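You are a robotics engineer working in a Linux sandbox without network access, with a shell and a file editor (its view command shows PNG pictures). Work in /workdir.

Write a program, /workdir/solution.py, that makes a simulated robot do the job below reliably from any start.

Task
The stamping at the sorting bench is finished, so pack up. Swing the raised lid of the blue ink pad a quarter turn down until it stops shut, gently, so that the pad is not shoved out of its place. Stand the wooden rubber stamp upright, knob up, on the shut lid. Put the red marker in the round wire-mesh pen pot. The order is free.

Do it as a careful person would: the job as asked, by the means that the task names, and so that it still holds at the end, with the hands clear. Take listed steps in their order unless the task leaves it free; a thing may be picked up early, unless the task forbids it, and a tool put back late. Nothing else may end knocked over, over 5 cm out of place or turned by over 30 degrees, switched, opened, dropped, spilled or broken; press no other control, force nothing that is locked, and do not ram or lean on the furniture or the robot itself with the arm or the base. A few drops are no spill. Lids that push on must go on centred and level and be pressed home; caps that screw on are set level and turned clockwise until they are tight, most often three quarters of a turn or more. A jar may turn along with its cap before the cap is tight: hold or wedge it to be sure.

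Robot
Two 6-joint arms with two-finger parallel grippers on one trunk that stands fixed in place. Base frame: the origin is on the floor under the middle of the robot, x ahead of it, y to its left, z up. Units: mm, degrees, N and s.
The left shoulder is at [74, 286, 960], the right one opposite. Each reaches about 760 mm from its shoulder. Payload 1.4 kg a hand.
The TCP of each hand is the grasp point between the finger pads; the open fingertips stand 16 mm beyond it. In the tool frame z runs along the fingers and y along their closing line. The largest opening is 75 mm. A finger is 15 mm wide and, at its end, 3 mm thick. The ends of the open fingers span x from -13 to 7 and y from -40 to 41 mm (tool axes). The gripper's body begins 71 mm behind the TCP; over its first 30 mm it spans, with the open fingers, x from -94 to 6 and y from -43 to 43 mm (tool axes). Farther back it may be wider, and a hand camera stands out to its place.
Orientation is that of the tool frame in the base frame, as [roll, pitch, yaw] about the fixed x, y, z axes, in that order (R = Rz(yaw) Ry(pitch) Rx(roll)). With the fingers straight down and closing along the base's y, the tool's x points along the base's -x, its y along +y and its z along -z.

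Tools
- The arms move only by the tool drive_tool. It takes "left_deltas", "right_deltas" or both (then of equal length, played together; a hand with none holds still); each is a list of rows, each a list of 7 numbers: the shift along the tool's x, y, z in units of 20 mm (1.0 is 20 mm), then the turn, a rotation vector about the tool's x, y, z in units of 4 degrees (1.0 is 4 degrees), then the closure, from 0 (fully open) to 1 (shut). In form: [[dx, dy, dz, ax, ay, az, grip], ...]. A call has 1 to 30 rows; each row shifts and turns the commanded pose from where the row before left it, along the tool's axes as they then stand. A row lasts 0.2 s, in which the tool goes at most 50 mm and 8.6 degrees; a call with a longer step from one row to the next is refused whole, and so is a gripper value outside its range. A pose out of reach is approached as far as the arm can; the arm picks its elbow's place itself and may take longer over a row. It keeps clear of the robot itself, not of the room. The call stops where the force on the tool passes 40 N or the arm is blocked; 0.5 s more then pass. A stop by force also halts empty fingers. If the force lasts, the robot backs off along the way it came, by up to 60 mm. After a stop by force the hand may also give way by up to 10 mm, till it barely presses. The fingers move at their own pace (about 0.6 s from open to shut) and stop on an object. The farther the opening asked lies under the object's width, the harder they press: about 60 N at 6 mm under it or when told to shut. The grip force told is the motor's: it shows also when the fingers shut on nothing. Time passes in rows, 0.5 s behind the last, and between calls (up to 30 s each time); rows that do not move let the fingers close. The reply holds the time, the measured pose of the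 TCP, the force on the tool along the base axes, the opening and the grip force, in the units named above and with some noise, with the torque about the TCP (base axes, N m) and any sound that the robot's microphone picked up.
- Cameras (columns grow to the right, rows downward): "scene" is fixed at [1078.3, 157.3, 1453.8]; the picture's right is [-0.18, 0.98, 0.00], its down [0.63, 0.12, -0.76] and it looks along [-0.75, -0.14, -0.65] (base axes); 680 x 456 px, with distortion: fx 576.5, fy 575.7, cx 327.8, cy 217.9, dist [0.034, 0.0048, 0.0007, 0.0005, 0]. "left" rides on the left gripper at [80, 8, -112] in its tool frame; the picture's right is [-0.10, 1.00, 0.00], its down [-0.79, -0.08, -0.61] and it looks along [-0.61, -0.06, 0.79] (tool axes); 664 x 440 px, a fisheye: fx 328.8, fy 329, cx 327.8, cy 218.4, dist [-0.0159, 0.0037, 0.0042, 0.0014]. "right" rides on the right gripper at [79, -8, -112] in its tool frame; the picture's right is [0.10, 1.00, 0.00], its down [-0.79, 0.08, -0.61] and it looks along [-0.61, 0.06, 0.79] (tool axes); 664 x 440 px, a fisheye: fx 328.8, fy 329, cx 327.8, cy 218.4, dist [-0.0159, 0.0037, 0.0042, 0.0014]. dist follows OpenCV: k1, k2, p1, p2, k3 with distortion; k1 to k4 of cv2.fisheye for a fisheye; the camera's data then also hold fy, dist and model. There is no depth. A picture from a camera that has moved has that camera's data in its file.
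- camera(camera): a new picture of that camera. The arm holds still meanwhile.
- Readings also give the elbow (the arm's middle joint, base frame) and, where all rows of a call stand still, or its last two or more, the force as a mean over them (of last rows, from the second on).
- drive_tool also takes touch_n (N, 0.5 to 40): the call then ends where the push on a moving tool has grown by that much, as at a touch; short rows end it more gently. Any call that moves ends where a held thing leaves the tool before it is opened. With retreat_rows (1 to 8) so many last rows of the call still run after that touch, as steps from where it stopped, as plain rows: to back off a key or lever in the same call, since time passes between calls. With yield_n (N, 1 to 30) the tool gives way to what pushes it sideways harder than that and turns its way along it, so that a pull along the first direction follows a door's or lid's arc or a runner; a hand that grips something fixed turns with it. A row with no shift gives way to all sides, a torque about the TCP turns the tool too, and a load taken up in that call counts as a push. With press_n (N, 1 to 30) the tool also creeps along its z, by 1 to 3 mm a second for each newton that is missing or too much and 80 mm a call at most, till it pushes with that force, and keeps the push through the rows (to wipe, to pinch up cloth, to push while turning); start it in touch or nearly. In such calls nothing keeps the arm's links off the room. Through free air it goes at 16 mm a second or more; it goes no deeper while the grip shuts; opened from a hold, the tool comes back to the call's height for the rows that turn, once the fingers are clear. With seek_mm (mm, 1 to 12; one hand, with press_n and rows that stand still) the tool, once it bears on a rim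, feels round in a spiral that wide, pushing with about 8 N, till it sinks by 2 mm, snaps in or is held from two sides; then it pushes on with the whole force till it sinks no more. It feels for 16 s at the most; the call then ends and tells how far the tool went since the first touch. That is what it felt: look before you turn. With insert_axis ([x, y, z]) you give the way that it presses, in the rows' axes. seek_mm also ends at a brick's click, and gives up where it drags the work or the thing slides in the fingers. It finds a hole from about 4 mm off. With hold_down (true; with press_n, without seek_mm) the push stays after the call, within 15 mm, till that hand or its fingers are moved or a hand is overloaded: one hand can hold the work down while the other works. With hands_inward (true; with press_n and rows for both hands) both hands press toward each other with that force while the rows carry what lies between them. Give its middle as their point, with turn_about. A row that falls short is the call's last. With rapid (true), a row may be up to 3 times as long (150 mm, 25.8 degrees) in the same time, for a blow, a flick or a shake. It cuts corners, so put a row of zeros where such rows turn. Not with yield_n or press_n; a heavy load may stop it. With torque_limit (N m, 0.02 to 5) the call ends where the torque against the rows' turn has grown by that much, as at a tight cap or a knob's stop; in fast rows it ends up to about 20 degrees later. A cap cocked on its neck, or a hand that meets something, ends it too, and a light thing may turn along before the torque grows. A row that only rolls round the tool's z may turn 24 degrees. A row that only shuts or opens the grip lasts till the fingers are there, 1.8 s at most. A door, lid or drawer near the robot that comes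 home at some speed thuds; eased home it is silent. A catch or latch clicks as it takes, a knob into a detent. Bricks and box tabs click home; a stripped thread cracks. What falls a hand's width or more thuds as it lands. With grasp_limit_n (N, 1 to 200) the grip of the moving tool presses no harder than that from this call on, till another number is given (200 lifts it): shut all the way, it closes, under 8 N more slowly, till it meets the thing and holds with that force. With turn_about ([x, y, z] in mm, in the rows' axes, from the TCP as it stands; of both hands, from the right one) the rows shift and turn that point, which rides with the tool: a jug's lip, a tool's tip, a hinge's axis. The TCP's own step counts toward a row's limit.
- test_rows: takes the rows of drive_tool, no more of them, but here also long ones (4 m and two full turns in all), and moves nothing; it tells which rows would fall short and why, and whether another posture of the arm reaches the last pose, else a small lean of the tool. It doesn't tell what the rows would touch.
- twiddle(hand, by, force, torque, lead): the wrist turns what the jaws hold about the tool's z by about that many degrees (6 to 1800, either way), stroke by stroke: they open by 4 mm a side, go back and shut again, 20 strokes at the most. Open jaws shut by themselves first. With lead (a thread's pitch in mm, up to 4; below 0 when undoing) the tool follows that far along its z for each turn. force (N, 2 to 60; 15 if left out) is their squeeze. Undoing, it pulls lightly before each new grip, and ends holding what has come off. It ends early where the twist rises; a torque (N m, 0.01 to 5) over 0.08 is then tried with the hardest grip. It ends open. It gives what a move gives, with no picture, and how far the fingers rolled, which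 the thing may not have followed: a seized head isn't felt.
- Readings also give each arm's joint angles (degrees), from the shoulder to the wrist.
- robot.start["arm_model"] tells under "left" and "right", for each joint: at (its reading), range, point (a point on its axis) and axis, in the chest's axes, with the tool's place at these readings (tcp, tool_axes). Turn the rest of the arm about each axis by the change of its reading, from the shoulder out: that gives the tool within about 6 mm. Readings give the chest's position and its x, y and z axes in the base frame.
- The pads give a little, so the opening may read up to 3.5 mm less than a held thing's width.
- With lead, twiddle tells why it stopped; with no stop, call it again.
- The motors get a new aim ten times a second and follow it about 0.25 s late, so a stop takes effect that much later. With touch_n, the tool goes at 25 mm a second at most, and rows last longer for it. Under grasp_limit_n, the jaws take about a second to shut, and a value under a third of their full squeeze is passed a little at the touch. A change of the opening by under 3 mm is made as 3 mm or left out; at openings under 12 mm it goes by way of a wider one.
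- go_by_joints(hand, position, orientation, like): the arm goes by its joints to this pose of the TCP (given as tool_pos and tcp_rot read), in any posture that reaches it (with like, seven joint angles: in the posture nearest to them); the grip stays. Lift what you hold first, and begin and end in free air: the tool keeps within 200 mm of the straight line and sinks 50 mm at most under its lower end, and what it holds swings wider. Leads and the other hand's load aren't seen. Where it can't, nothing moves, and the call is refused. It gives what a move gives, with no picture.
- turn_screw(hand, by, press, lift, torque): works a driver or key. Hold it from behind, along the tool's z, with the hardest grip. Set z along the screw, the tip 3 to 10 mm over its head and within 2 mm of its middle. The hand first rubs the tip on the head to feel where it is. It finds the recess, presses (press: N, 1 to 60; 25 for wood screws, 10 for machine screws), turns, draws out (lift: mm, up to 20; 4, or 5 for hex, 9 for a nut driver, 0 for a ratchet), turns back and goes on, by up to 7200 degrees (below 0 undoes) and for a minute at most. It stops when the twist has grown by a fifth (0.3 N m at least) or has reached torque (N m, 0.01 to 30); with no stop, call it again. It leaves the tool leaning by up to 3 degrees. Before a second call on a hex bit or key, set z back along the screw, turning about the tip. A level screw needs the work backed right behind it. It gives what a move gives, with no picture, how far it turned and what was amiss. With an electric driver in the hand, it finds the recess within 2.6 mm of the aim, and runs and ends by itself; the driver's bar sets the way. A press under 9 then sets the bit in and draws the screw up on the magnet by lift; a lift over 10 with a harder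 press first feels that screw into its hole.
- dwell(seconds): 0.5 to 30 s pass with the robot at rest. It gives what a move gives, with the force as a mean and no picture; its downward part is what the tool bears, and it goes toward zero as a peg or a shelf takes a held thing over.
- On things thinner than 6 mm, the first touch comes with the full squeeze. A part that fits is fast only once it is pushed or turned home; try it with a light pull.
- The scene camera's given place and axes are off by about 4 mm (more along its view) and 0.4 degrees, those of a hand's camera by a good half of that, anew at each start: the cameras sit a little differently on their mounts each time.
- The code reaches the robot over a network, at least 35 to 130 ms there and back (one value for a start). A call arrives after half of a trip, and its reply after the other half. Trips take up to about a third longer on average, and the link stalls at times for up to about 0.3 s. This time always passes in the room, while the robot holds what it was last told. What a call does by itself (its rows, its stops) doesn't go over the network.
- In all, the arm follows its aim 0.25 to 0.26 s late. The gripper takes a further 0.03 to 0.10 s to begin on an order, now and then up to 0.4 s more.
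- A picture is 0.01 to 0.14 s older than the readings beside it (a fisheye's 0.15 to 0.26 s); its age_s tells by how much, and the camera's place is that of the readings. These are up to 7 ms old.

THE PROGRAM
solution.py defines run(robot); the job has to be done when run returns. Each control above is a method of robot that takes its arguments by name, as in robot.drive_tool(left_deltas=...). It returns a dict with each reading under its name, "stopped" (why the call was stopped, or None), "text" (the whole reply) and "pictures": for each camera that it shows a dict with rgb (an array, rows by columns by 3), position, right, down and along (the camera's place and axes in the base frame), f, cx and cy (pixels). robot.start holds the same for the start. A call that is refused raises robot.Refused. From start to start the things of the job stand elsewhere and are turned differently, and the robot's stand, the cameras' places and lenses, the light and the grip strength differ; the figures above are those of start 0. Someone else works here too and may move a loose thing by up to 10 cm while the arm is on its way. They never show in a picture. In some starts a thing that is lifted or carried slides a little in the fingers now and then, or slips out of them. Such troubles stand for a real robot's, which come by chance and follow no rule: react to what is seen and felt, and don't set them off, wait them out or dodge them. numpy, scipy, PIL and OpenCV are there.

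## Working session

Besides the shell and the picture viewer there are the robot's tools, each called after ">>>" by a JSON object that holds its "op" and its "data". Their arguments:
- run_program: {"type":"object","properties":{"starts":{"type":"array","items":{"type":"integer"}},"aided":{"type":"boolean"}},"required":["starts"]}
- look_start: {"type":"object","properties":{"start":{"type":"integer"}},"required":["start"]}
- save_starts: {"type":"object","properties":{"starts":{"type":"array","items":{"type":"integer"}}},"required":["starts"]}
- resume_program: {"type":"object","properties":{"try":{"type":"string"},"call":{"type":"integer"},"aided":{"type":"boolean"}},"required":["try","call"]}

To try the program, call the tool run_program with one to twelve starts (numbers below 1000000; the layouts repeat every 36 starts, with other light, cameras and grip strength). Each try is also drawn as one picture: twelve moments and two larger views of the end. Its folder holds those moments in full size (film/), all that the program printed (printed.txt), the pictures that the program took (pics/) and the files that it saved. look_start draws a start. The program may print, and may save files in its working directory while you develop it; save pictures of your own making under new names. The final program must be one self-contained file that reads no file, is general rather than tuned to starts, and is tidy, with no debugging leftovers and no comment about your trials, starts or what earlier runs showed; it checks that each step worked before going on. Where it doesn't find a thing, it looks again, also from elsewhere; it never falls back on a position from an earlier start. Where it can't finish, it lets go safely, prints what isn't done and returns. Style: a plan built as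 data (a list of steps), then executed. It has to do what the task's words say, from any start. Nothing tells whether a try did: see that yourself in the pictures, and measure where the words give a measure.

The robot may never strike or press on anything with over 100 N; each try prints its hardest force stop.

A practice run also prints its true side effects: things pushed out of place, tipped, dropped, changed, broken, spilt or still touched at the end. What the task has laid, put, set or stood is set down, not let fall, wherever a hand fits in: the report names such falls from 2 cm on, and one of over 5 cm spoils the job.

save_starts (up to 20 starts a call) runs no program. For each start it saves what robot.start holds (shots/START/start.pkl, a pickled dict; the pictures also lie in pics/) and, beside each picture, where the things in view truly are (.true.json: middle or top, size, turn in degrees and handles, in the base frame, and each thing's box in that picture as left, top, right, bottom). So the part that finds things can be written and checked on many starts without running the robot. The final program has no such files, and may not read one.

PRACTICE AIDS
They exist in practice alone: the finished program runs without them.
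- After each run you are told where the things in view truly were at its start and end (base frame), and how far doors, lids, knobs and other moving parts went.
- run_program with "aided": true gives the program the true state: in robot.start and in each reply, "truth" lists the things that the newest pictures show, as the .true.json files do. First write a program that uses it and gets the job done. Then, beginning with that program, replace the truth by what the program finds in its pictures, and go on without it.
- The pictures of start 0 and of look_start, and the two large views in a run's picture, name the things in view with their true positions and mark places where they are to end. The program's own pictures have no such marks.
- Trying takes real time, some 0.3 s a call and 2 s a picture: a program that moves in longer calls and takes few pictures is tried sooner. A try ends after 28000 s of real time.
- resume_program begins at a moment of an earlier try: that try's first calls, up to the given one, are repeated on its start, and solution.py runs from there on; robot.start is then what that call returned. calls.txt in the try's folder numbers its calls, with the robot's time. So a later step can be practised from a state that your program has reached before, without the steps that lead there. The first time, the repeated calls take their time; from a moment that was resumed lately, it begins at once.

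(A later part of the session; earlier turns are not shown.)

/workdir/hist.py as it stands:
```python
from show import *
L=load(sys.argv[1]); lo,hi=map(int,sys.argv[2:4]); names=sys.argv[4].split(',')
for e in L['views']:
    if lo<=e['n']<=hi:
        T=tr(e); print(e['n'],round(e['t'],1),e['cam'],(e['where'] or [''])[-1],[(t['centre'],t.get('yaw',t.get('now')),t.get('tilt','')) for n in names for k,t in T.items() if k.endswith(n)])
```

>>> {"op": "run_program", "data": {"starts": [41,24,36,16,20,7,18,2], "aided": true}}

```text
start 41: the program ran to its end; ended at 205 s after 102 calls; force stops 0; side effects: none; picture: runs/063_start41/film.png
truly, at the start (base frame, mm): ink pad lid middle [490.0, -53.0, 764.0], turned to 85.0 degrees (shut 0.0, open 180.0); rubber stamp middle [374.0, -112.0, 759.0], turned 70.0 degrees; ink pad middle [527.0, -40.0, 726.0], turned 109.0 degrees; red marker middle [515.0, 55.0, 727.0], turned -90.0 degrees; pen pot middle [574.0, 161.0, 769.0], turned 133.0 degrees; marker cap middle [581.0, 55.0, 727.0], turned -90.0 degrees
truly, at the end (base frame, mm): ink pad lid middle [527.0, -53.0, 733.0], turned to -0.0 degrees (shut 0.0, open 180.0); rubber stamp middle [374.0, -112.0, 759.0], turned 70.0 degrees; ink pad middle [527.0, -53.0, 726.0], turned 109.0 degrees; red marker middle [515.0, 55.0, 727.0], turned -90.0 degrees; pen pot middle [574.0, 161.0, 769.0], turned 133.0 degrees; marker cap middle [581.0, 55.0, 727.0], turned -90.0 degrees; oblong clear tub middle [749.0, -9.0, 754.0], turned -92.0 degrees; oblong transfer offcut middle [750.0, -277.0, 725.0], its own corners [[735.0, -252.0, 724.0], [737.0, -304.0, 724.0], [765.0, -303.0, 724.0], [763.0, -251.0, 724.0]], 100% lying open; cut-out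 transfer middle [774.0, -261.0, 725.0], its own corners [[747.0, -236.0, 724.0], [747.0, -285.0, 726.0], [799.0, -267.0, 724.0], [799.0, -254.0, 724.0]], 100% lying open; yellow paper scrap middle [794.0, 172.0, 724.0], its own corners [[786.0, 176.0, 724.0], [793.0, 163.0, 724.0], [803.0, 169.0, 724.0], [796.0, 182.0, 724.0]], 100% lying open; pointed transfer offcut middle [786.0, -311.0, 724.0], its own corners [[771.0, -301.0, 724.0], [771.0, -301.0, 724.0], [797.0, -323.0, 724.0], [800.0, -302.0, 724.0]], 100% lying open; yellow paper scrap middle [831.0, 158.0, 724.0], its own corners [[828.0, 167.0, 724.0], [823.0, 153.0, 724.0], [834.0, 149.0, 724.0], [839.0, 163.0, 724.0]], 100% lying open; peach lid middle [742.0, 278.0, 732.0], turned -90.0 degrees; coral bowl middle [914.0, -161.0, 763.0], turned -90.0 degrees; small blue button middle [872.0, 142.0, 729.0], turned -37.0 degrees; low clear tub middle [925.0, -4.0, 750.0], turned -90.0 degrees
truly, parts that move: ink pad lid turns from 0 (shut) to 180 (open) degrees: 85 at the start, -0 to 180 on the way, -0 at the end
c20 at [ 34. 106.   5.] swivel 40 # 41 left lid 88.9 pad [-11.  -4.] 30.0
c3 at [30. 30. 67.] swivel -30 # 70 left lid 89.6 pad [-13.   3.] 0.0
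end # 98 right lid -0.0 pad [-13.   3.] 0.0

start 24: the program ran to its end; ended at 378 s after 181 calls; force stops 0; side effects: none; picture: runs/063_start24/film.png
truly, at the start (base frame, mm): ink pad lid middle [565.0, -71.0, 764.0], turned to 85.0 degrees (shut 0.0, open 180.0); rubber stamp middle [440.0, -207.0, 759.0], turned -170.0 degrees; ink pad middle [562.0, -110.0, 726.0], turned -5.0 degrees; red marker middle [615.0, 55.0, 727.0], turned -90.0 degrees; pen pot middle [470.0, 274.0, 769.0], turned -116.0 degrees
truly, at the end (base frame, mm): ink pad lid middle [515.0, -7.0, 723.0], turned to 180.0 degrees (shut 0.0, open 180.0); rubber stamp middle [440.0, -207.0, 759.0], turned -170.0 degrees; ink pad middle [496.0, -78.0, 726.0], turned -15.0 degrees; red marker middle [615.0, 55.0, 727.0], turned -90.0 degrees; pen pot middle [470.0, 274.0, 769.0], turned -116.0 degrees; marker cap middle [681.0, 55.0, 727.0], turned -90.0 degrees; oblong clear tub middle [849.0, -9.0, 754.0], turned -92.0 degrees
truly, parts that move: ink pad lid turns from 0 (shut) to 180 (open) degrees: 85 at the start, 85 to 180 on the way, 180 at the end
c19 at [-34. 106.   6.] swivel -30 # 37 left lid 180.0 pad [5. 3.] 8.0
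#37 t82 setback: the left arm stopped short: stopped in row 27 (left hand): the held thing left the tool; the commanded pose is now the measured one
#42 t92 setback: the lid is not seen to be shut
c26 at [-34. 106.   5.] swivel -80 # 71 right lid 92.8 pad [25.  5.] -50.0
c39 at [-30.  30.  69.] swivel 36 # 96 left lid 180.0 pad [ 39. -12.] -13.0
c6 at [-30.  30.  67.] swivel 20 # 101 right lid 180.0 pad [ 39. -12.] -13.0
#101 t222 setback: the ink pad is not as it was thought to be
#105 t233 setback: the lid is not seen to be shut
c24 at [-34. 106.   6.] swivel -10 # 135 left lid 180.0 pad [17.  1.] 11.0
c1 at [ 0. 30. 67.] swivel 30 # 162 right lid 180.0 pad [-68.  25.] -10.0
#162 t350 setback: the grip on the lid is 0.0 mm wide
c42 at [-30.  30.  69.] swivel 85 # 168 right lid 180.0 pad [-68.  25.] -10.0
#168 t363 setback: the ink pad is not as it was thought to be
#172 t373 setback: the lid is not seen to be shut
end # 172 right lid 180.0 pad [-68.  25.] -10.0

start 36: the program ran to its end; ended at 236 s after 111 calls; force stops 0; side effects: none; picture: runs/063_start36/film.png
truly, at the start (base frame, mm): ink pad lid middle [424.0, -157.0, 764.0], turned to 85.0 degrees (shut 0.0, open 180.0); rubber stamp middle [567.0, -231.0, 759.0], turned 124.0 degrees; ink pad middle [463.0, -162.0, 726.0], turned 83.0 degrees; red marker middle [565.0, 55.0, 727.0], turned -90.0 degrees; pen pot middle [427.0, 309.0, 769.0], turned -148.0 degrees
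truly, at the end (base frame, mm): ink pad lid middle [460.0, -153.0, 733.0], turned to -0.0 degrees (shut 0.0, open 180.0); rubber stamp middle [567.0, -231.0, 759.0], turned 124.0 degrees; ink pad middle [460.0, -153.0, 726.0], turned 82.0 degrees; red marker middle [565.0, 55.0, 727.0], turned -90.0 degrees; pen pot middle [427.0, 309.0, 769.0], turned -148.0 degrees; marker cap middle [631.0, 55.0, 727.0], turned -90.0 degrees; oblong transfer offcut middle [800.0, -277.0, 725.0], its own corners [[785.0, -252.0, 724.0], [787.0, -304.0, 724.0], [815.0, -303.0, 724.0], [813.0, -251.0, 724.0]], 100% lying open; oblong clear tub middle [799.0, -9.0, 754.0], turned -92.0 degrees; cut-out transfer middle [823.0, -261.0, 725.0], its own corners [[796.0, -236.0, 724.0], [797.0, -285.0, 726.0], [849.0, -267.0, 724.0], [849.0, -254.0, 724.0]], 100% lying open; pointed transfer offcut middle [836.0, -311.0, 724.0], its own corners [[821.0, -301.0, 724.0], [821.0, -301.0, 724.0], [847.0, -323.0, 724.0], [850.0, -302.0, 724.0]], 100% lying open
truly, parts that move: ink pad lid turns from 0 (shut) to 180 (open) degrees: 85 at the start, -0 to 180 on the way, -0 at the end
c16 at [ 34. 106.   6.] swivel 50 # 41 left lid 84.5 pad [-9.  1.] 38.0
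c0 at [ 0. 30. 64.] swivel -39 # 67 right lid 78.4 pad [46. -6.] 1.0
c0 at [ 0. 30. 66.] swivel -1 # 96 right lid -0.0 pad [9. 3.] -1.0
#102 t221 setback: the ink pad is not as it was thought to be
end # 106 right lid -0.0 pad [9. 3.] -1.0

start 16: the program ran to its end; ended at 197 s after 96 calls; force stops 0; side effects: none; picture: runs/063_start16/film.png
truly, at the start (base frame, mm): ink pad lid middle [546.0, -148.0, 764.0], turned to 85.0 degrees (shut 0.0, open 180.0); rubber stamp middle [427.0, -262.0, 759.0], turned 146.0 degrees; ink pad middle [572.0, -119.0, 726.0], turned 138.0 degrees; red marker middle [565.0, 55.0, 727.0], turned -90.0 degrees; pen pot middle [448.0, 184.0, 769.0], turned -180.0 degrees
truly, at the end (base frame, mm): ink pad lid middle [576.0, -121.0, 733.0], turned to -0.0 degrees (shut 0.0, open 180.0); rubber stamp middle [427.0, -262.0, 759.0], turned 146.0 degrees; ink pad middle [576.0, -121.0, 726.0], turned 138.0 degrees; red marker middle [565.0, 55.0, 727.0], turned -90.0 degrees; pen pot middle [448.0, 184.0, 769.0], turned -180.0 degrees; marker cap middle [631.0, 55.0, 727.0], turned -90.0 degrees; large black button middle [749.0, -6.0, 730.0], turned -14.0 degrees; oblong clear tub middle [799.0, -9.0, 754.0], turned -92.0 degrees; extra large white button middle [750.0, 58.0, 730.0], turned -73.0 degrees; oblong transfer offcut middle [800.0, -277.0, 725.0], its own corners [[785.0, -252.0, 724.0], [787.0, -304.0, 724.0], [815.0, -303.0, 724.0], [813.0, -251.0, 724.0]], 100% lying open; cut-out transfer middle [823.0, -261.0, 725.0], its own corners [[796.0, -236.0, 724.0], [797.0, -285.0, 726.0], [849.0, -267.0, 724.0], [849.0, -254.0, 724.0]], 100% lying open; pointed transfer offcut middle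 [836.0, -311.0, 724.0], its own corners [[821.0, -301.0, 724.0], [821.0, -301.0, 724.0], [847.0, -323.0, 724.0], [850.0, -302.0, 724.0]], 100% lying open; coral bowl middle [964.0, -161.0, 763.0], turned -90.0 degrees; blank grey slip middle [793.0, -493.0, 731.0], its own corners [[781.0, -466.0, 730.0], [784.0, -521.0, 730.0], [805.0, -520.0, 730.0], [802.0, -465.0, 729.0]], 100% lying open
truly, parts that move: ink pad lid turns from 0 (shut) to 180 (open) degrees: 85 at the start, -0 to 180 on the way, -0 at the end
c16 at [ 34. 106.   5.] swivel 40 # 37 left lid 85.6 pad [-7. 10.] 27.0
c1 at [ 0. 30. 68.] swivel -27 # 64 right lid 82.9 pad [-4. -3.] 0.0
end # 92 right lid -0.0 pad [-4. -3.] 0.0

start 20: the program ran to its end; ended at 35 s after 15 calls; force stops 0; side effects: none; picture: runs/063_start20/film.png
truly, at the start (base frame, mm): ink pad lid middle [297.0, -400.0, 764.0], turned to 85.0 degrees (shut 0.0, open 180.0); rubber stamp middle [166.0, -522.0, 759.0], turned 46.0 degrees; ink pad middle [277.0, -433.0, 726.0], turned -32.0 degrees; red marker middle [403.0, -325.0, 727.0], turned -135.0 degrees; pen pot middle [453.0, -42.0, 769.0], turned -102.0 degrees; marker cap middle [450.0, -372.0, 727.0], turned -135.0 degrees; oblong clear tub middle [523.0, -536.0, 754.0], turned -137.0 degrees
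truly, at the end (base frame, mm): ink pad lid middle [382.0, -367.0, 731.0], turned to 167.1 degrees (shut 0.0, open 180.0); rubber stamp middle [166.0, -522.0, 759.0], turned 46.0 degrees; ink pad middle [353.0, -435.0, 726.0], turned -23.0 degrees; red marker middle [403.0, -325.0, 727.0], turned -135.0 degrees; pen pot middle [453.0, -42.0, 769.0], turned -102.0 degrees; oblong transfer offcut middle [335.0, -727.0, 725.0], its own corners [[342.0, -698.0, 724.0], [307.0, -736.0, 724.0], [327.0, -755.0, 724.0], [363.0, -717.0, 724.0]], 100% lying open; marker cap middle [450.0, -372.0, 727.0], turned -135.0 degrees; cut-out transfer middle [363.0, -731.0, 725.0], its own corners [[361.0, -695.0, 724.0], [327.0, -730.0, 726.0], [376.0, -753.0, 724.0], [385.0, -744.0, 724.0]], 100% lying open; oblong clear tub middle [523.0, -536.0, 754.0], turned -137.0 degrees; pointed transfer offcut middle [337.0, -776.0, 724.0], its own corners [[333.0, -758.0, 724.0], [333.0, -758.0, 724.0], [335.0, -792.0, 724.0], [352.0, -779.0, 724.0]], 100% lying open
truly, parts that move: ink pad lid turns from 0 (shut) to 180 (open) degrees: 85 at the start, 83.6 to 167.1 on the way, 167.1 at the end
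not flat 167.1

start 7: the program ran to its end; ended at 286 s after 120 calls; force stops 0; side effects: none; picture: runs/063_start7/film.png
truly, at the start (base frame, mm): ink pad lid middle [457.0, -124.0, 764.0], turned to 85.0 degrees (shut 0.0, open 180.0); rubber stamp middle [328.0, -165.0, 759.0], turned 150.0 degrees; ink pad middle [418.0, -126.0, 726.0], turned -87.0 degrees; red marker middle [465.0, 5.0, 727.0], turned -90.0 degrees; pen pot middle [500.0, 90.0, 769.0], turned 180.0 degrees; marker cap middle [531.0, 5.0, 727.0], turned -90.0 degrees
truly, at the end (base frame, mm): ink pad lid middle [474.0, -124.0, 723.0], turned to 180.0 degrees (shut 0.0, open 180.0); rubber stamp middle [328.0, -165.0, 759.0], turned 150.0 degrees; ink pad middle [402.0, -129.0, 726.0], turned -86.0 degrees; red marker middle [465.0, 5.0, 727.0], turned -90.0 degrees; pen pot middle [500.0, 90.0, 769.0], turned 180.0 degrees; marker cap middle [531.0, 5.0, 727.0], turned -90.0 degrees; oblong clear tub middle [699.0, -59.0, 754.0], turned -92.0 degrees; oblong transfer offcut middle [700.0, -327.0, 725.0], its own corners [[685.0, -302.0, 724.0], [687.0, -354.0, 724.0], [715.0, -353.0, 724.0], [713.0, -301.0, 724.0]], 100% lying open; cut-out transfer middle [723.0, -311.0, 725.0], its own corners [[696.0, -286.0, 724.0], [697.0, -335.0, 726.0], [749.0, -317.0, 724.0], [749.0, -304.0, 724.0]], 100% lying open; pointed transfer offcut middle [736.0, -361.0, 724.0], its own corners [[721.0, -351.0, 724.0], [721.0, -351.0, 724.0], [747.0, -373.0, 724.0], [750.0, -352.0, 724.0]], 100% lying open; yellow paper scrap middle [745.0, 122.0, 724.0], its own corners [[736.0, 126.0, 724.0], [743.0, 113.0, 724.0], [753.0, 119.0, 724.0], [746.0, 132.0, 724.0]],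 100% lying open
truly, parts that move: ink pad lid turns from 0 (shut) to 180 (open) degrees: 85 at the start, 85 to 180 on the way, 180 at the end
c40 at [-34. 106.   3.] swivel 60 # 38 right lid 94.2 pad [ 3. -6.] 48.0
#38 t85 setback: the right arm stopped short: stopped in row 29 (right hand): the held thing left the tool; the commanded pose is now the measured one
#43 t96 setback: the lid is not seen to be shut
c26 at [-34. 106.   2.] swivel 30 # 47 right lid 94.2 pad [ 3. -6.] 48.0
#47 t109 setback: the ink pad is not as it was thought to be
#51 t123 setback: the lid is not seen to be shut
c0 at [ 0. 30. 66.] swivel -48 # 61 right lid 94.2 pad [ 3. -6.] 48.0
#61 t159 setback: the red marker has been moved
c0 at [ 0. 30. 66.] swivel -47 # 71 right lid 94.2 pad [ 3. -6.] 48.0
#71 t195 setback: the red marker has been moved
c1 at [ 0. 30. 67.] swivel -48 # 104 left lid 180.0 pad [  2. -17.] 1.0
#109 t271 setback: the ink pad is not as it was thought to be
#113 t280 setback: the lid is not seen to be shut
end # 113 right lid 180.0 pad [  2. -17.] 1.0

start 18: the program ran to its end; ended at 277 s after 135 calls; force stops 0; side effects: none; picture: runs/063_start18/film.png
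truly, at the start (base frame, mm): ink pad lid middle [468.0, -172.0, 764.0], turned to 85.0 degrees (shut 0.0, open 180.0); rubber stamp middle [332.0, -325.0, 759.0], turned -75.0 degrees; ink pad middle [429.0, -174.0, 726.0], turned -87.0 degrees; red marker middle [465.0, 5.0, 727.0], turned -90.0 degrees; pen pot middle [350.0, 139.0, 769.0], turned -155.0 degrees; marker cap middle [531.0, 5.0, 727.0], turned -90.0 degrees
truly, at the end (base frame, mm): ink pad lid middle [466.0, -122.0, 733.0], turned to -0.0 degrees (shut 0.0, open 180.0); rubber stamp middle [332.0, -325.0, 759.0], turned -75.0 degrees; ink pad middle [466.0, -122.0, 726.0], turned -88.0 degrees; red marker middle [465.0, 5.0, 727.0], turned -90.0 degrees; pen pot middle [350.0, 139.0, 769.0], turned -155.0 degrees; marker cap middle [531.0, 5.0, 727.0], turned -90.0 degrees; oblong clear tub middle [699.0, -59.0, 754.0], turned -92.0 degrees; oblong transfer offcut middle [700.0, -327.0, 725.0], its own corners [[685.0, -302.0, 724.0], [687.0, -354.0, 724.0], [715.0, -353.0, 724.0], [713.0, -301.0, 724.0]], 100% lying open; cut-out transfer middle [723.0, -311.0, 725.0], its own corners [[696.0, -286.0, 724.0], [697.0, -335.0, 726.0], [749.0, -317.0, 724.0], [749.0, -304.0, 724.0]], 100% lying open; pointed transfer offcut middle [736.0, -361.0, 724.0], its own corners [[721.0, -351.0, 724.0], [721.0, -351.0, 724.0], [747.0, -373.0, 724.0], [750.0, -352.0, 724.0]], 100% lying open; coral bowl middle [864.0, -211.0, 763.0], turned -90.0 degrees; peach lid middle [692.0, 228.0, 732.0], turned -90.0 degrees; low clear tub middle [874.0, -54.0, 750.0], turned -90.0 degrees
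truly, parts that move: ink pad lid turns from 0 (shut) to 180 (open) degrees: 85 at the start, -0 to 180 on the way, -0 at the end
c1037 at [-34. 106.   2.] swivel -40 # 13 right lid 180.0 pad [0. 0.] 0.0
#13 t33 setback: there is no free way to take hold of the lid
#17 t46 setback: the lid is not seen to be shut
c25 at [-34. 106.   2.] swivel -40 # 47 right lid 82.5 pad [ 7. -5.] -35.0
c0 at [ 0. 30. 66.] swivel 35 # 71 right lid 82.5 pad [ 7. -5.] -35.0
#71 t154 setback: the grip on the lid is 0.0 mm wide
c1 at [ 0. 30. 67.] swivel 35 # 97 right lid 75.3 pad [-0. 12.] 0.0
end # 129 right lid -0.0 pad [-50.  39.] -1.0

start 2: the program ran to its end; ended at 158 s after 69 calls; force stops 0; side effects: none; picture: runs/063_start2/film.png
truly, at the start (base frame, mm): ink pad lid middle [618.0, -80.0, 764.0], turned to 85.0 degrees (shut 0.0, open 180.0); rubber stamp middle [430.0, -339.0, 759.0], turned -74.0 degrees; ink pad middle [601.0, -45.0, 726.0], turned -154.0 degrees; red marker middle [565.0, 55.0, 727.0], turned -90.0 degrees; pen pot middle [436.0, 207.0, 769.0], turned -167.0 degrees
truly, at the end (base frame, mm): ink pad lid middle [605.0, -47.0, 733.0], turned to -0.0 degrees (shut 0.0, open 180.0); rubber stamp middle [430.0, -339.0, 759.0], turned -74.0 degrees; ink pad middle [605.0, -47.0, 726.0], turned -154.0 degrees; red marker middle [565.0, 55.0, 727.0], turned -90.0 degrees; pen pot middle [436.0, 207.0, 769.0], turned -167.0 degrees; marker cap middle [631.0, 55.0, 727.0], turned -90.0 degrees; oblong clear tub middle [799.0, -9.0, 754.0], turned -92.0 degrees; oblong transfer offcut middle [800.0, -277.0, 725.0], its own corners [[785.0, -252.0, 724.0], [787.0, -304.0, 724.0], [815.0, -303.0, 724.0], [813.0, -251.0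, 724.0]], 100% lying open; cut-out transfer middle [823.0, -261.0, 725.0], its own corners [[796.0, -236.0, 724.0], [797.0, -285.0, 726.0], [849.0, -267.0, 724.0], [849.0, -254.0, 724.0]], 100% lying open; pointed transfer offcut middle [836.0, -311.0, 724.0], its own corners [[821.0, -301.0, 724.0], [821.0, -301.0, 724.0], [847.0, -323.0, 724.0], [850.0, -302.0, 724.0]], 100% lying open
truly, parts that move: ink pad lid turns from 0 (shut) to 180 (open) degrees: 85 at the start, -0 to 180 on the way, -0 at the end
c9 at [ 34. 106.   5.] swivel 0 # 40 right lid 82.1 pad [-3.  3.] 0.0
end # 66 right lid -0.0 pad [-3.  3.] 0.0
```

```bash
cd /workdir; export OMP_NUM_THREADS=1 OPENBLAS_NUM_THREADS=1; python show.py 057:75 finds 22 39 | grep again | grep -i "pad" | cut -c1-170;  python show.py 063:7 finds 52 71 | grep again | grep -i "marker" | cut -c1-170; python show.py 063:18 finds 50 71 | grep again | grep -i "pad" | cut -c1-170; python hist.py 063:18 48 76 pad,lid | cut -c1-110 | tail -3; python show.py 063:18 moves 60 71 | cut -c1-150
```

```text
27 scene locate/glance again SHUT_PAD share 0.85 -> ('SHUT_PAD', [454, -23, 728], 1.4, 'tilt', 0.1, 'sag', 0.0) off 12 {} 
30 right check_lid/look again SHUT_PAD share 1.0 -> ('SHUT_PAD', [462, -14, 728], 1.83, 'tilt', 1.8, 'sag', -2.4) off 8 {} 
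31 scene locate/glance again SHUT_PAD share 1.0 -> ('SHUT_PAD', [454, -23, 728], 1.67, 'tilt', 0.1, 'sag', 0.1) off 13 {} 
34 scene look/glance again SHUT_PAD share 1.0 -> ('SHUT_PAD', [454, -23, 728], 1.66, 'tilt', 0.0, 'sag', 0.0) off 13 {} 
35 left pick/look again SHUT_PAD share 0.98 -> ('SHUT_PAD', [444, 14, 728], 1.05, 'tilt', 0.1, 'sag', -0.0) off 41 {} 
38 scene confirm/glance again SHUT_PAD share 1.0 -> ('SHUT_PAD', [454, -24, 728], 1.65, 'tilt', 0.1, 'sag', 0.1) off 47 {} 
52 scene locate/glance again MARKER share 1.0 -> ('MARKER', [467, -3, 727], 2.69, 'tilt', 0.0, 'sag', 0.1) off 31 {} 
57 scene look/glance again MARKER share 1.0 -> ('MARKER', [466, -3, 727], 2.68, 'tilt', 0.0, 'sag', 0.1) off 31 {} 
58 right lead_pad/look again MARKER share 0.71 -> ('MARKER', [487, 33, 727], 2.22, 'tilt', 0.1, 'sag', 0.1) off 18 {} 
61 scene confirm/glance again MARKER share 1.0 -> ('MARKER', [466, -4, 727], 2.68, 'tilt', 0.0, 'sag', 0.1) off 48 {} 
67 scene look/glance again MARKER share 1.0 -> ('MARKER', [466, -4, 727], 2.65, 'tilt', 0.0, 'sag', 0.0) off 0 {} 
68 right lead_pad/look again MARKER share 0.92 -> ('MARKER', [489, 31, 727], 2.19, 'tilt', 0.0, 'sag', 0.0) off 46 {} 
71 scene confirm/glance again MARKER share 1.0 -> ('MARKER', [467, -4, 727], 2.7, 'tilt', 0.0, 'sag', 0.1) off 46 {} 
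50 scene restore_pad/survey_pad again OPEN_PAD share 1.0 -> ('OPEN_PAD', [416, -178, 728], 1.11, 'tilt', 0.1, 'sag', 0.0) off 25 {} 
53 right lead_pad/look again OPEN_PAD share 1.0 -> ('OPEN_PAD', [423, -176, 728], 1.54, 'tilt', 2.9, 'sag', 1.2) off 18 {} 
57 right approach/confirm again OPEN_PAD share 0.91 -> ('OPEN_PAD', [421, -182, 728], 1.68, 'tilt', 2.4, 'sag', 9.1) off 6 {} 
61 right approach/confirm again OPEN_PAD share 0.91 -> ('OPEN_PAD', [422, -180, 728], 1.55, 'tilt', 2.3, 'sag', 6.6) off 2 {} 
61 138.4 right confirm [([425.0, -181.0, 726.0], -122.0, 0), ([457.0, -201.0, 765.0], 82.5, '')]
74 162.9 scene survey_pad [([425.0, -181.0, 726.0], -122.0, 0), ([457.0, -201.0, 765.0], 82.5, '')]
76 171.9 scene glance [([425.0, -181.0, 726.0], -122.0, 0), ([457.0, -201.0, 765.0], 82.5, '')]
62 142.6 r 1 lead_pad/approach/settle [448.7, -192.9, 841.4] lag [1.0, -0.2, 0.6] 0.5 F [0, -1, 0] w 49.7  
63 143.4 r 1 lead_pad/approach/settle [447.2, -190.1, 836.9] lag [0.2, 1.0, 2.0] 0.6 F [-6, -4, 0] w 49.7  
64 144.3 r 1 lead_pad/approach/settle [447.2, -190.5, 833.9] lag [-0.7, 1.7, 0.5] 0.4 F [3, 2, 0] w 49.7  
65 145.3 r 2 lead_pad/approach/settle [450.1, -190.0, 827.6] lag [1.3, 3.0, 6.6] 0.8 F [1, 1, 2] w 49.7  
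66 146.2 r 1 lead_pad/approach/settle [447.7, -191.1, 819.7] lag [1.0, 3.1, 4.8] 0.7 F [2, 0, 2] w 49.7  
67 147.0 r 1 attempt/do/lead_pad [447.4, -190.6, 819.4] lag [-0.3, 0.5, -0.3] 0.2 F [-1, 0, 0] w 49.7  
68 150.8 r 2 do/lead_pad/grip [447.3, -190.8, 819.4] lag [-0.4, 0.3, -0.3] 0.1 F [0, 0, -1] w 0.0  
69 152.0 r 2 do/lead_pad/grip [447.4, -190.9, 819.4] lag [-0.3, 0.2, -0.3] 0.1 F [0, 0, 0] w 40.0  
70 152.9 r 1 do/lead_pad/grip [447.4, -190.9, 819.4] lag [-0.3, 0.2, -0.3] 0.1 F [0, 1, 1] w 40.0  
71 154.5 r 5 attempt/do/lead_pad [445.2, -183.6, 840.9] lag [-2.2, -1.7, -7.3] 1.0 F [2, 2, -1] w 40.0  
```

```bash
cd /workdir && wc -l src/*.py && cat src/a_head.py src/e_plan.py
```

```text
  108 src/a_head.py
  195 src/b_shapes.py
  324 src/c_view.py
  247 src/d_arm.py
  297 src/e_plan.py
  466 src/f_job.py
 1637 total
"""Pack up the stamping bench: shut the ink pad, stand the stamp on it, put the marker in the pen pot.

Units are mm and degrees, in the robot's base frame unless a name says otherwise.
"""
from collections import namedtuple
from copy import copy
from functools import partial
from itertools import combinations_with_replacement, product

import cv2
import numpy as np
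from scipy.spatial import ConvexHull
from scipy.spatial.transform import Rotation

BENCH_Z = 720.0
X, Y, Z = np.eye(3)


# ---------------------------------------------------------------- geometry

def unit(v):
    v = np.asarray(v, float)
    return v / np.maximum(np.linalg.norm(v, axis=-1, keepdims=True), 1e-9)


def turn(axis, degrees):
    """Rotation matrix (or a stack of them, for an array of angles) about an axis."""
    x, y, z = unit(axis)
    cross, angle = np.array([[0, -z, y], [z, 0, -x], [-y, x, 0]]), np.radians(degrees)[..., None, None]
    return np.eye(3) + np.sin(angle) * cross + (1 - np.cos(angle)) * (cross @ cross)


def turn_vector(matrix):
    return Rotation.from_matrix(matrix).as_rotvec(degrees=True)


def turn_onto(a, b):
    """The least rotation that takes direction a to direction b."""
    return Rotation.align_vectors([b], [a])[0].as_matrix()


def ramp(value, low, high):
    return np.clip((value - low) / (high - low), 0, 1)


def grid(*values):
    return [column.ravel() for column in np.meshgrid(*(np.asarray(v, float) for v in values), indexing="ij")]


def spaced(low, high, step):
    """Middles of the equal pieces, about a step long, of an interval."""
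    count = max(1, round((high - low) / step))
    return low + (np.arange(count) + 0.5) * (high - low) / count


class Pose:
    """A place and a rotation matrix whose columns are the local axes; or arrays of both."""

    def __init__(self, at, axes=np.eye(3)):
        at, axes = np.asarray(at, float), np.asarray(axes, float)
        shape = np.broadcast_shapes(at.shape[:-1], axes.shape[:-2])
        self.at, self.axes = np.broadcast_to(at, (*shape, 3)), np.broadcast_to(axes, (*shape, 3, 3))

    @staticmethod
    def join(*paths):
        """Single poses and lists of them, one after the other."""
        return Pose(np.vstack([path.at for path in paths]), np.vstack([path.axes.reshape(-1, 3, 3) for path in paths]))

    def __getitem__(self, index):
        return Pose(self.at[index], self.axes[index])

    def __matmul__(self, other):
        return Pose((self.axes @ other.at[..., None])[..., 0] + self.at, self.axes @ other.axes)

    def outer(self, points):
        """Local points (one, or a list) in the outer frame."""
        points = np.asarray(points, float)
        return points @ np.swapaxes(self.axes, -1, -2) + (self.at if points.ndim == 1 else self.at[..., None, :])

    def inner(self, points):
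        """Outer points in the frame of a single pose."""
        return (np.asarray(points, float) - self.at) @ self.axes

    def inverse(self):
        return Pose(-(self.at[..., None, :] @ self.axes)[..., 0, :], np.swapaxes(self.axes, -1, -2))

    def shifted(self, by):
        return Pose(self.at + by, self.axes)

    def backed(self, distance):
        return self.shifted(-distance * self.axes[..., 2])

    def toward(self, other, shares):
        """Poses so many shares of the straight way to another."""
        turns = Rotation.from_rotvec(np.outer(shares, turn_vector(other.axes @ self.axes.T)), degrees=True)
        return Pose(self.at + np.outer(shares, other.at - self.at), turns.as_matrix() @ self.axes)


ORIGIN = Pose(np.zeros(3))


def angle_between(poses, other):
    return np.linalg.norm(turn_vector(poses.axes @ other.axes.T), axis=-1)


def separation(poses, other):
    """Millimetres plus degrees."""
    return np.linalg.norm(poses.at - other.at, axis=-1) + angle_between(poses, other)


# ---------------------------------------------------------------- planning

BENCH, BARRED = "bench", 1000.0
CLUTTER_HEIGHT, ROUTE_LIFTS = 70.0, (0, 25, 55, 95, 150)
ROBOT_FRONT = np.array([450 * Y, -450 * Y, 250 * X])
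PUSH_RADIUS, PUSH_START = 52.0, OPEN_PAD.lid_angle + 42
RAISE_ANGLES = np.linspace(180, 80, 19)
# Places on a flat lid's low walls (x, y in the pad's frame), each wall's heading, and how far it may pivot in a pinch.
LID_WALLS = np.array([*product([-34, 0, 34], [106], [0], [6, 11]), *product([-53.5, 53.5], [82], [90], [0])])
GOAL, ENTRY = 0, 1


class Things(dict):
    """The last sighting of each thing, by name."""

    def __missing__(self, name):
        raise Setback(f"the {name} was not found")


class Area:
    """The convex hull of points, seen from above."""

    def __init__(self, points):
        self.edges = ConvexHull(np.vstack(points)[:, :2]).equations

    def beyond(self, points):
        return (points[..., :2] @ self.edges[:, :2].T + self.edges[:, 2]).max(-1)


def heading_of(direction):
    return np.degrees(np.arctan2(direction[1], direction[0]))


def tip_depth(axes):
    """How far the fingertips reach below the TCP."""
    return -(axes[..., 2, :] @ (FINGERTIP * [1, 0, 1]).T).min(-1)


def tips_at(points, axes):
    """Tool poses with the fingertips' ends over the points, and their lowest corners level with them."""
    return Pose(points - axes @ [0, 0, 16.0] * [1, 1, 0] + tip_depth(axes)[..., None] * Z, axes)


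def stances(bearing):
    """The choices for the tool's axes where only the fingertips matter, and a cost for each."""
    swing, pitch, roll = grid(range(-60, 61, 20), range(0, 61, 10), range(-90, 91, 30))
    return hand_axes(bearing + swing, pitch, roll), np.square(pitch / 45) + np.square(swing / 120) + np.square(roll / 120)


def cheapest(plans, what):
    """The first item of each plan is its cost."""
    plan = min(plans, key=lambda plan: plan[0], default=[np.inf])
    if plan[0] >= BARRED:
        raise Setback(f"there is no free way to {what}")
    return plan[1:]


class Planner:
    """Rates an arm's poses by how near they come to its joints' ends, to the things around and to what has failed."""

    def __init__(self, arm, things, other_arm=()):
        self.arm, self.things = arm, things
        self.robot = TRUNK + [Ball(ball[:3], ball[3] + 8) for ball in other_arm]
        seen = [*things.values(), arm.load.origin] if arm.load else things.values()
        corners = [thing.place + (thing.shape.span + 40) * turn(Z, range(0, 360, 45)) @ X for thing in seen]
        self.among_things, self.uncluttered = Area(corners or [ROBOT_FRONT]), Area([*corners, ROBOT_FRONT])

    def clearance(self, balls, but=()):
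        points = balls[..., :3]
        gaps = [solid.distance(points) for solid in self.robot]
        if BENCH not in but:
            gaps.append(points[..., 2] - BENCH_Z)
        for name, thing in self.things.items():
            if name not in but:
                gaps += [solid.distance(thing.pose.inner(points)) for solid in thing.shape.solids]
        return (np.min(gaps, axis=0) - balls[..., 3]).min(-1)

    def trespass(self, balls):
        """How deep balls dip into the clutter that may stand beyond the things of the job."""
        depths = np.minimum(self.uncluttered.beyond(balls), BENCH_Z + CLUTTER_HEIGHT - balls[..., 2])
        return np.maximum(depths + balls[..., 3], 0).max(-1)

    def strain(self, poses, opening, touching=(), load=None):
        """A cost for each pose, BARRED or more where it won't do. Only fingertips and load may near what is named."""
        angles, slack = self.arm.linkage.inverse(self.arm.as_read(poses))
        cost, able = np.square(np.maximum(16 - slack, 0) / 7) + BARRED * (slack < 1.5), slack > -1
        cost[~able] += BARRED
        shunned = sum(price * (np.linalg.norm(poses.axes - axes, axis=(-2, -1)) < 0.45) for axes, price in self.arm.shunned)
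        cost += np.maximum(shunned - 1, 0)
        if not able.any():
            return cost
        hand, links = self.arm.linkage.balls(angles[able], opening)
        held = (load.shape.name,) if load else ()
        gaps = [self.clearance(hand[:, :2 * TIP_BALLS], (*touching, *held)), self.clearance(hand[:, 2 * TIP_BALLS:], held),
                self.clearance(links[:, 4:], held),
                np.linalg.norm(links[..., :3] - hand[:, -1:, :3], axis=-1).min(-1) - links[0, 0, 3] - hand[0, -1, 3]]
        if load:
            burden = carried(poses[able], load.balls)
            gaps.append(self.clearance(burden, (*touching, *held)))
            cost[able] += np.square(np.maximum(self.among_things.beyond(burden.mean(1)) + 30, 0) / 30)
        gaps = np.array(gaps)
        cost[able] += np.square(np.maximum(28 - gaps, 0) / 12).sum(0) + BARRED * (gaps.min(0) < 1)
        cost[able] += np.square(self.trespass(hand) / 15)
        return cost

    def route(self, end, opening):
        """A fine path to a pose: straight or by the joints, as low as is safe."""
        start, linkage, shares = self.arm.pose, self.arm.linkage, np.linspace(0, 1, 25)
        options = []
        for rise, fall, by_joints in product(ROUTE_LIFTS, ROUTE_LIFTS, (False, True)):
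            a, b = self.arm.eased(start.shifted(rise * Z)), end.shifted(fall * Z)
            ends = linkage.inverse(Pose.join(a, b))[0]
            across = linkage.forward(ends[0] + np.outer(shares, ends[1] - ends[0]))[0] if by_joints else a.toward(b, shares)
            path = Pose.join(start.toward(a, shares[:-1:4]), across, b.toward(end, shares[4::4]))
            costs = self.strain(path, opening, (), self.arm.load)
            gone, left = (separation(path, pose) for pose in (start, end))
            excess = costs - np.maximum(costs[0] * (gone < 90), costs[-1] * (left < 12))
            if abs(np.diff(linkage.inverse(path)[0], axis=0)).max() < 25:
                options.append((2 * excess.max() + (rise + fall) / 60 + 0.4 * by_joints, path))
        return cheapest(options, f"move the {self.arm.side} hand")[0]

    def vantage(self, near, thing):
        """The cost and the pose, close to the one given and with its axes, from which the hand sees a thing best."""
        x, y, z = grid(np.arange(-140, 141, 20), np.arange(-140, 141, 20), np.arange(0, 121, 20))
        opening = self.arm.width if self.arm.load else OPEN
        poses, lens = near.shifted(np.column_stack([x, y, z])), self.arm.lens(opening, self.arm.load)
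        lens.blind = cv2.dilate(lens.blind.astype(np.uint8), np.ones((31, 31))) > 0
        outline = thing.pose.outer(thing.shape.template(thing.pose.inner((near @ lens.camera).at), 12).points)
        points = poses.inverse().outer(outline)
        seen = lens.sees(points) & ~CROSSBEAM.covers((poses @ lens.camera).at[:, None], outline, False)
        sight = lens.camera.inner(points.mean(1))
        cost = np.interp(seen.mean(1), [0, 0.6, 1], [25, 3.2, 0]) + (np.hypot(x, y) + z) / 100 + 3 * (1 - unit(sight)[:, 2])
        cost += np.maximum(185 - np.linalg.norm(sight, axis=1), 0) / 25 + np.linalg.norm(poses.at - self.arm.pose.at, axis=1) / 500
        best = np.argsort(cost)[:400]
        cost = cost[best] + self.strain(poses[best], opening, (), self.arm.load)
        return cost.min(), poses[best[cost.argmin()]]

    def without_lid(self):
        return Planner(self.arm, {**self.things, Pad.name: self.things[Pad.name]._replace(shape=SHUT_PAD)})

    def push(self):
        """The cost and the tool's axes of the best way to swing the lid shut."""
        pad = self.things[Pad.name]
        axes, cost = stances(heading_of(pad.place - self.arm.base))
        path = push_path(pad.pose, axes, np.linspace(PUSH_START, 0, 6))
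        cost += self.without_lid().strain(path, 0, (Pad.name, BENCH)).max(1) + self.strain(path[:, 0], 0, (Pad.name,))
        cost += self.strain(path[:, 0].shifted(50 * Z), 0)
        flanks = FLANKS @ np.swapaxes(axes, 1, 2)
        overhang = np.max(flanks @ -pad.pose.axes[:, 1] / np.maximum(flanks[..., 2], 1), axis=1)
        cost += 1.5 * np.square(np.maximum(overhang, 0))
        return cost.min(), axes[cost.argmin()]

    def lead(self, paths, cost, opening, lid_angles, goal, sink):
        """The best of the tool's paths that hold the lid, while the pad is led to a goal in its own frame.
        Its cost, the path, the opening to begin with, and the goal. The path's end sinks, to bear the pad onto the bench."""
        pad, touching = self.things[Pad.name].pose, (Pad.name, BENCH)
        pads = ORIGIN.toward(goal, np.linspace(0, 1, len(paths.at)))
        paths = pads[:, None] @ paths
        cost = cost + self.strain(pad @ paths[0], opening, touching) + self.strain(pad @ paths[0].shifted(40 * Z), opening)
        cost += self.without_lid().strain(pad @ paths[3::3], 0, touching).max(0)
        cost += np.minimum(self.without_lid().strain(pad @ paths[-1].backed(30), 0, touching), 15)
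        swept = [carried(pad @ frames, Pad.balls) for frames in (pads, pads @ with_lid(lid_angles) @ Pose(Pad.WIDTH * Y))]
        gaps = self.clearance(np.hstack(swept), touching)
        path = paths[:, cost.argmin()].shifted(np.outer(ramp(np.linspace(0, 1, len(pads.at)), 0.65, 0.9), -sink * Z))
        return cost.min() + BARRED * (gaps.min() < min(gaps[0] - 1, 4)), path, opening, goal

    def raise_lid(self):
        """The best way to stand a flat lid up. Where the wrist couldn't follow it round, the pad swivels meanwhile."""
        paths, cost = raise_paths()
        return min((self.lead(paths, cost + abs(swivel) / 5, 28.0, RAISE_ANGLES, Pose(np.zeros(3), turn(Z, swivel)), 15)
                    for swivel in range(-80, 81, 10)), key=lambda plan: plan[0])

    def move_pad(self, goal):
        """The best way to lead the pad to a pose in its own frame, or else half way there, by the top of its upright lid."""
        x, flip, pitch = grid([-30, 0, 30], [0, 180], range(-35, 51, 5))
        pinches = tips_at(np.outer(x, X) + with_lid(80).outer([0, 92, 4]), turn(X, 10) @ hand_axes(flip, pitch))
        paths, cost = pinches.shifted(np.zeros((19, 1, 3))), np.square(pitch / 35) + abs(x) / 30
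        goals = ORIGIN.toward(goal, [1, 0.5])
        return min((self.lead(paths, cost + 30 * i, 50.0, 80, goals[i], 9) for i in (0, 1)), key=lambda plan: plan[0])

    def set_down(self, errand, load, as_held=False):
        """The cost and the number of the best of an errand's goals for a load, or of those that need little turning."""
        goals, entries, cost = errand.goals(self.things)
        hands = goals @ load.pose.inverse()
        cost = cost + BARRED * (hands.axes[:, 2, 2] > -np.cos(np.radians(errand.lean)))
        if as_held:
            turns = angle_between(hands, self.arm.pose)
            cost = cost + np.square(turns / 20) + BARRED * (turns > 40)
        cost = cost + self.strain(entries @ load.pose.inverse(), errand.free, (errand.target,), load)
        able = cost < BARRED
        if able.any():
            cost[able] += self.strain(hands[able], errand.free, (errand.target, BENCH), load)
            cost[able] += self.strain(hands[able].backed(45), errand.free, (errand.name,)) / 2
            cost[able] += angle_between(goals[able], load.origin.pose) / 120
        return cost.min(), cost.argmin()

    def carry(self, errand):
        """The cost of the best way to run an errand, the number of its grasp, and the opening to come with."""
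        thing, best = self.things[errand.name], (np.inf, 0, OPEN)
        grasps, grasp_cost = errand.grasps(thing.pose)
        for opening, extra in zip(errand.openings, (0, 5)):
            cost = grasp_cost + extra + self.strain(grasps, opening, (errand.name, BENCH))
            cost += self.strain(grasps.shifted(45 * Z), opening, (errand.name,))
            for i in np.argsort(cost)[:120]:
                if cost[i] >= min(best[0] - 1, BARRED):
                    break
                held = grasps[i].inverse() @ thing.pose
                best = min(best, (cost[i] + self.set_down(errand, Load(thing, held, held))[0], i, opening))
        return best


def round_hinge(pad, height, radius, angles):
    """Points on an arc about the hinge's line, at angles that count like the lid's."""
    angles = np.radians(angles)[:, None]
    return pad.outer([0, Pad.HALF_WIDTH, height] + radius * (np.sin(angles) * Z - np.cos(angles) * Y))


def push_path(pad, axes, angles):
    """Tool poses that take the shut fingertips over the back of the lid, for each choice of axes and each angle."""
    return tips_at(round_hinge(pad, Pad.TOP, PUSH_RADIUS, angles), axes[..., None, :, :])


def with_lid(angles):
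    """The frame that rides with the lid, in the pad's frame. While the lid lies flat, the two are one."""
    hinge = Pose([0, Pad.HALF_WIDTH, Pad.HINGE_Z])
    return hinge @ Pose(np.zeros(3), turn(X, 180 - np.asarray(angles, float))) @ hinge.inverse()


def raise_paths():
    """Tool poses in the pad's frame that take a pinched wall of the lid round the hinge, and a cost for each path."""
    wall, flip, pitch = grid(range(len(LID_WALLS)), [0, 180], range(-45, 51, 5))
    x, y, heading, pivot = LID_WALLS[wall.astype(int)].T
    pinches = tips_at(np.outer(x, X) + np.outer(y, Y) + Z, hand_axes(heading + flip, pitch))
    tips = with_lid(RAISE_ANGLES).outer(pinches.outer(16 * Z))
    axes = with_lid(np.maximum(RAISE_ANGLES[:, None], RAISE_ANGLES[-1] + pivot)).axes @ pinches.axes
    return Pose(tips - 16 * axes[..., 2], axes), np.square(pitch / 35) + pivot / 2 + 15 * (heading > 0)


# The choices for taking a thing: tool poses and a cost for each.

def stamp_grasps(stamp):
    """Round the knob and square to the stem, a little deep; no deeper than the bench lets the fingertips go."""
    heading, pitch = grid(range(0, 360, 15), range(-30, 61, 10))
    axes, knob = hand_axes(heading, pitch), stamp.outer(Stamp.KNOB)
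    at = knob + 4 * axes[:, :, 2] + 7 * axes[:, :, 0]
    at[:, 2] = np.maximum(at[:, 2], BENCH_Z + 1 + tip_depth(axes))
    skew = abs(axes[:, :, 1] @ stamp.axes[:, 2])
    return Pose(at, axes), np.square(pitch / 45) + (pitch < 0) + 40 * np.square(skew) + BARRED * (skew > 0.25)


def marker_grasps(marker):
    """Across the barrel near either end, with the fingertips on the bench."""
    along, pitch, flip = grid([24, 34, 44, 78, 112], np.arange(-40, 41, 5), [0, 180])
    axes = hand_axes(heading_of(marker.axes[:, 2]) + flip, pitch)
    at = marker.outer(np.outer(along, Z)) - 11 * axes[:, :, 2]
    at[:, 2] = BENCH_Z + tip_depth(axes)
    return Pose(at, axes), np.square(pitch / 45) + np.minimum(abs(along - 34) / 30, 1)


# The choices for setting it down: its poses there, those from which it is lowered, and a cost for each.

def on_lid(things):
    """The stamp upright in the middle of the lid, best with its block along the pad."""
    yaw = np.arange(0, 360, 15.0)
    goals = things[Pad.name].pose @ Pose(Pad.TOP * Z, turn(Z, yaw))
    return goals, goals.shifted(25 * Z), 3 * np.square(np.sin(np.radians(yaw)))


def in_pot(things):
    """The marker on the pot's floor, either end down and near upright; it enters by the middle of the rim."""
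    lean, bearing, spin, flip = grid([0, 9, 18], range(0, 360, 45), range(0, 360, 15), [0, 1])
    lean, bearing, spin, flip = (column[(lean > 0) | (bearing == 0)] for column in (lean, bearing, spin, flip))
    pot, axes = things[Pot.name].pose.at, turn(Z, bearing) @ turn(Y, lean) @ turn(Z, spin)
    ends = Pose(np.outer(flip, Z) * Marker.LENGTH, turn(X, 180 * flip))
    feet = pot + 4 * Z - axes[:, :, 2] * [1, 1, 0] * Pot.HEIGHT / 2
    return Pose(feet, axes) @ ends, Pose(pot + (Pot.HEIGHT + 24) * Z, axes) @ ends, np.square(lean / 14)


def on_bench(things, origin, near):
    """A thing as it lay but shifted and turned, on the bench between the other things, best near a given place."""
    places = [origin.place] + [thing.place for name, thing in things.items() if name != origin.shape.name]
    spots = np.array([origin.place] + [(a + b + c) / 3 for a, b, c in combinations_with_replacement(places, 3)]) * [1, 1, 0]
    spot, yaw = grid(range(len(spots)), range(0, 360, 45))
    spots = spots[spot.astype(int)]
    goals = Pose(spots, turn(Z, yaw)) @ origin.pose.shifted(-origin.place * [1, 1, 0])
    return goals, goals.shifted(35 * Z), np.hypot(*(spots - near)[:, :2].T) / 50


# How a thing is taken and where it goes: how far the hand may lean and still see that place, the openings to take
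# it (usually, and in a tight spot) and to let it go, its width in the grip, and how it may lie once it has been handled.
Errand = namedtuple("Errand", "name grasps target goals lean openings free width forms")
MARKER_TO_POT = Errand(Marker.name, marker_grasps, Pot.name, in_pot, 180, (44.0, 28.0), 36.0, (8.0, 19.0), [MARKER])
STAMP_TO_LID = Errand(Stamp.name, stamp_grasps, Pad.name, on_lid, 68, (66.0, 50.0), 56.0, (24.0, 37.0),
                      [STAMP, STAMP_ON_SIDE, STAMP_ON_END])
ERRANDS = {errand.name: errand for errand in (MARKER_TO_POT, STAMP_TO_LID)}
```

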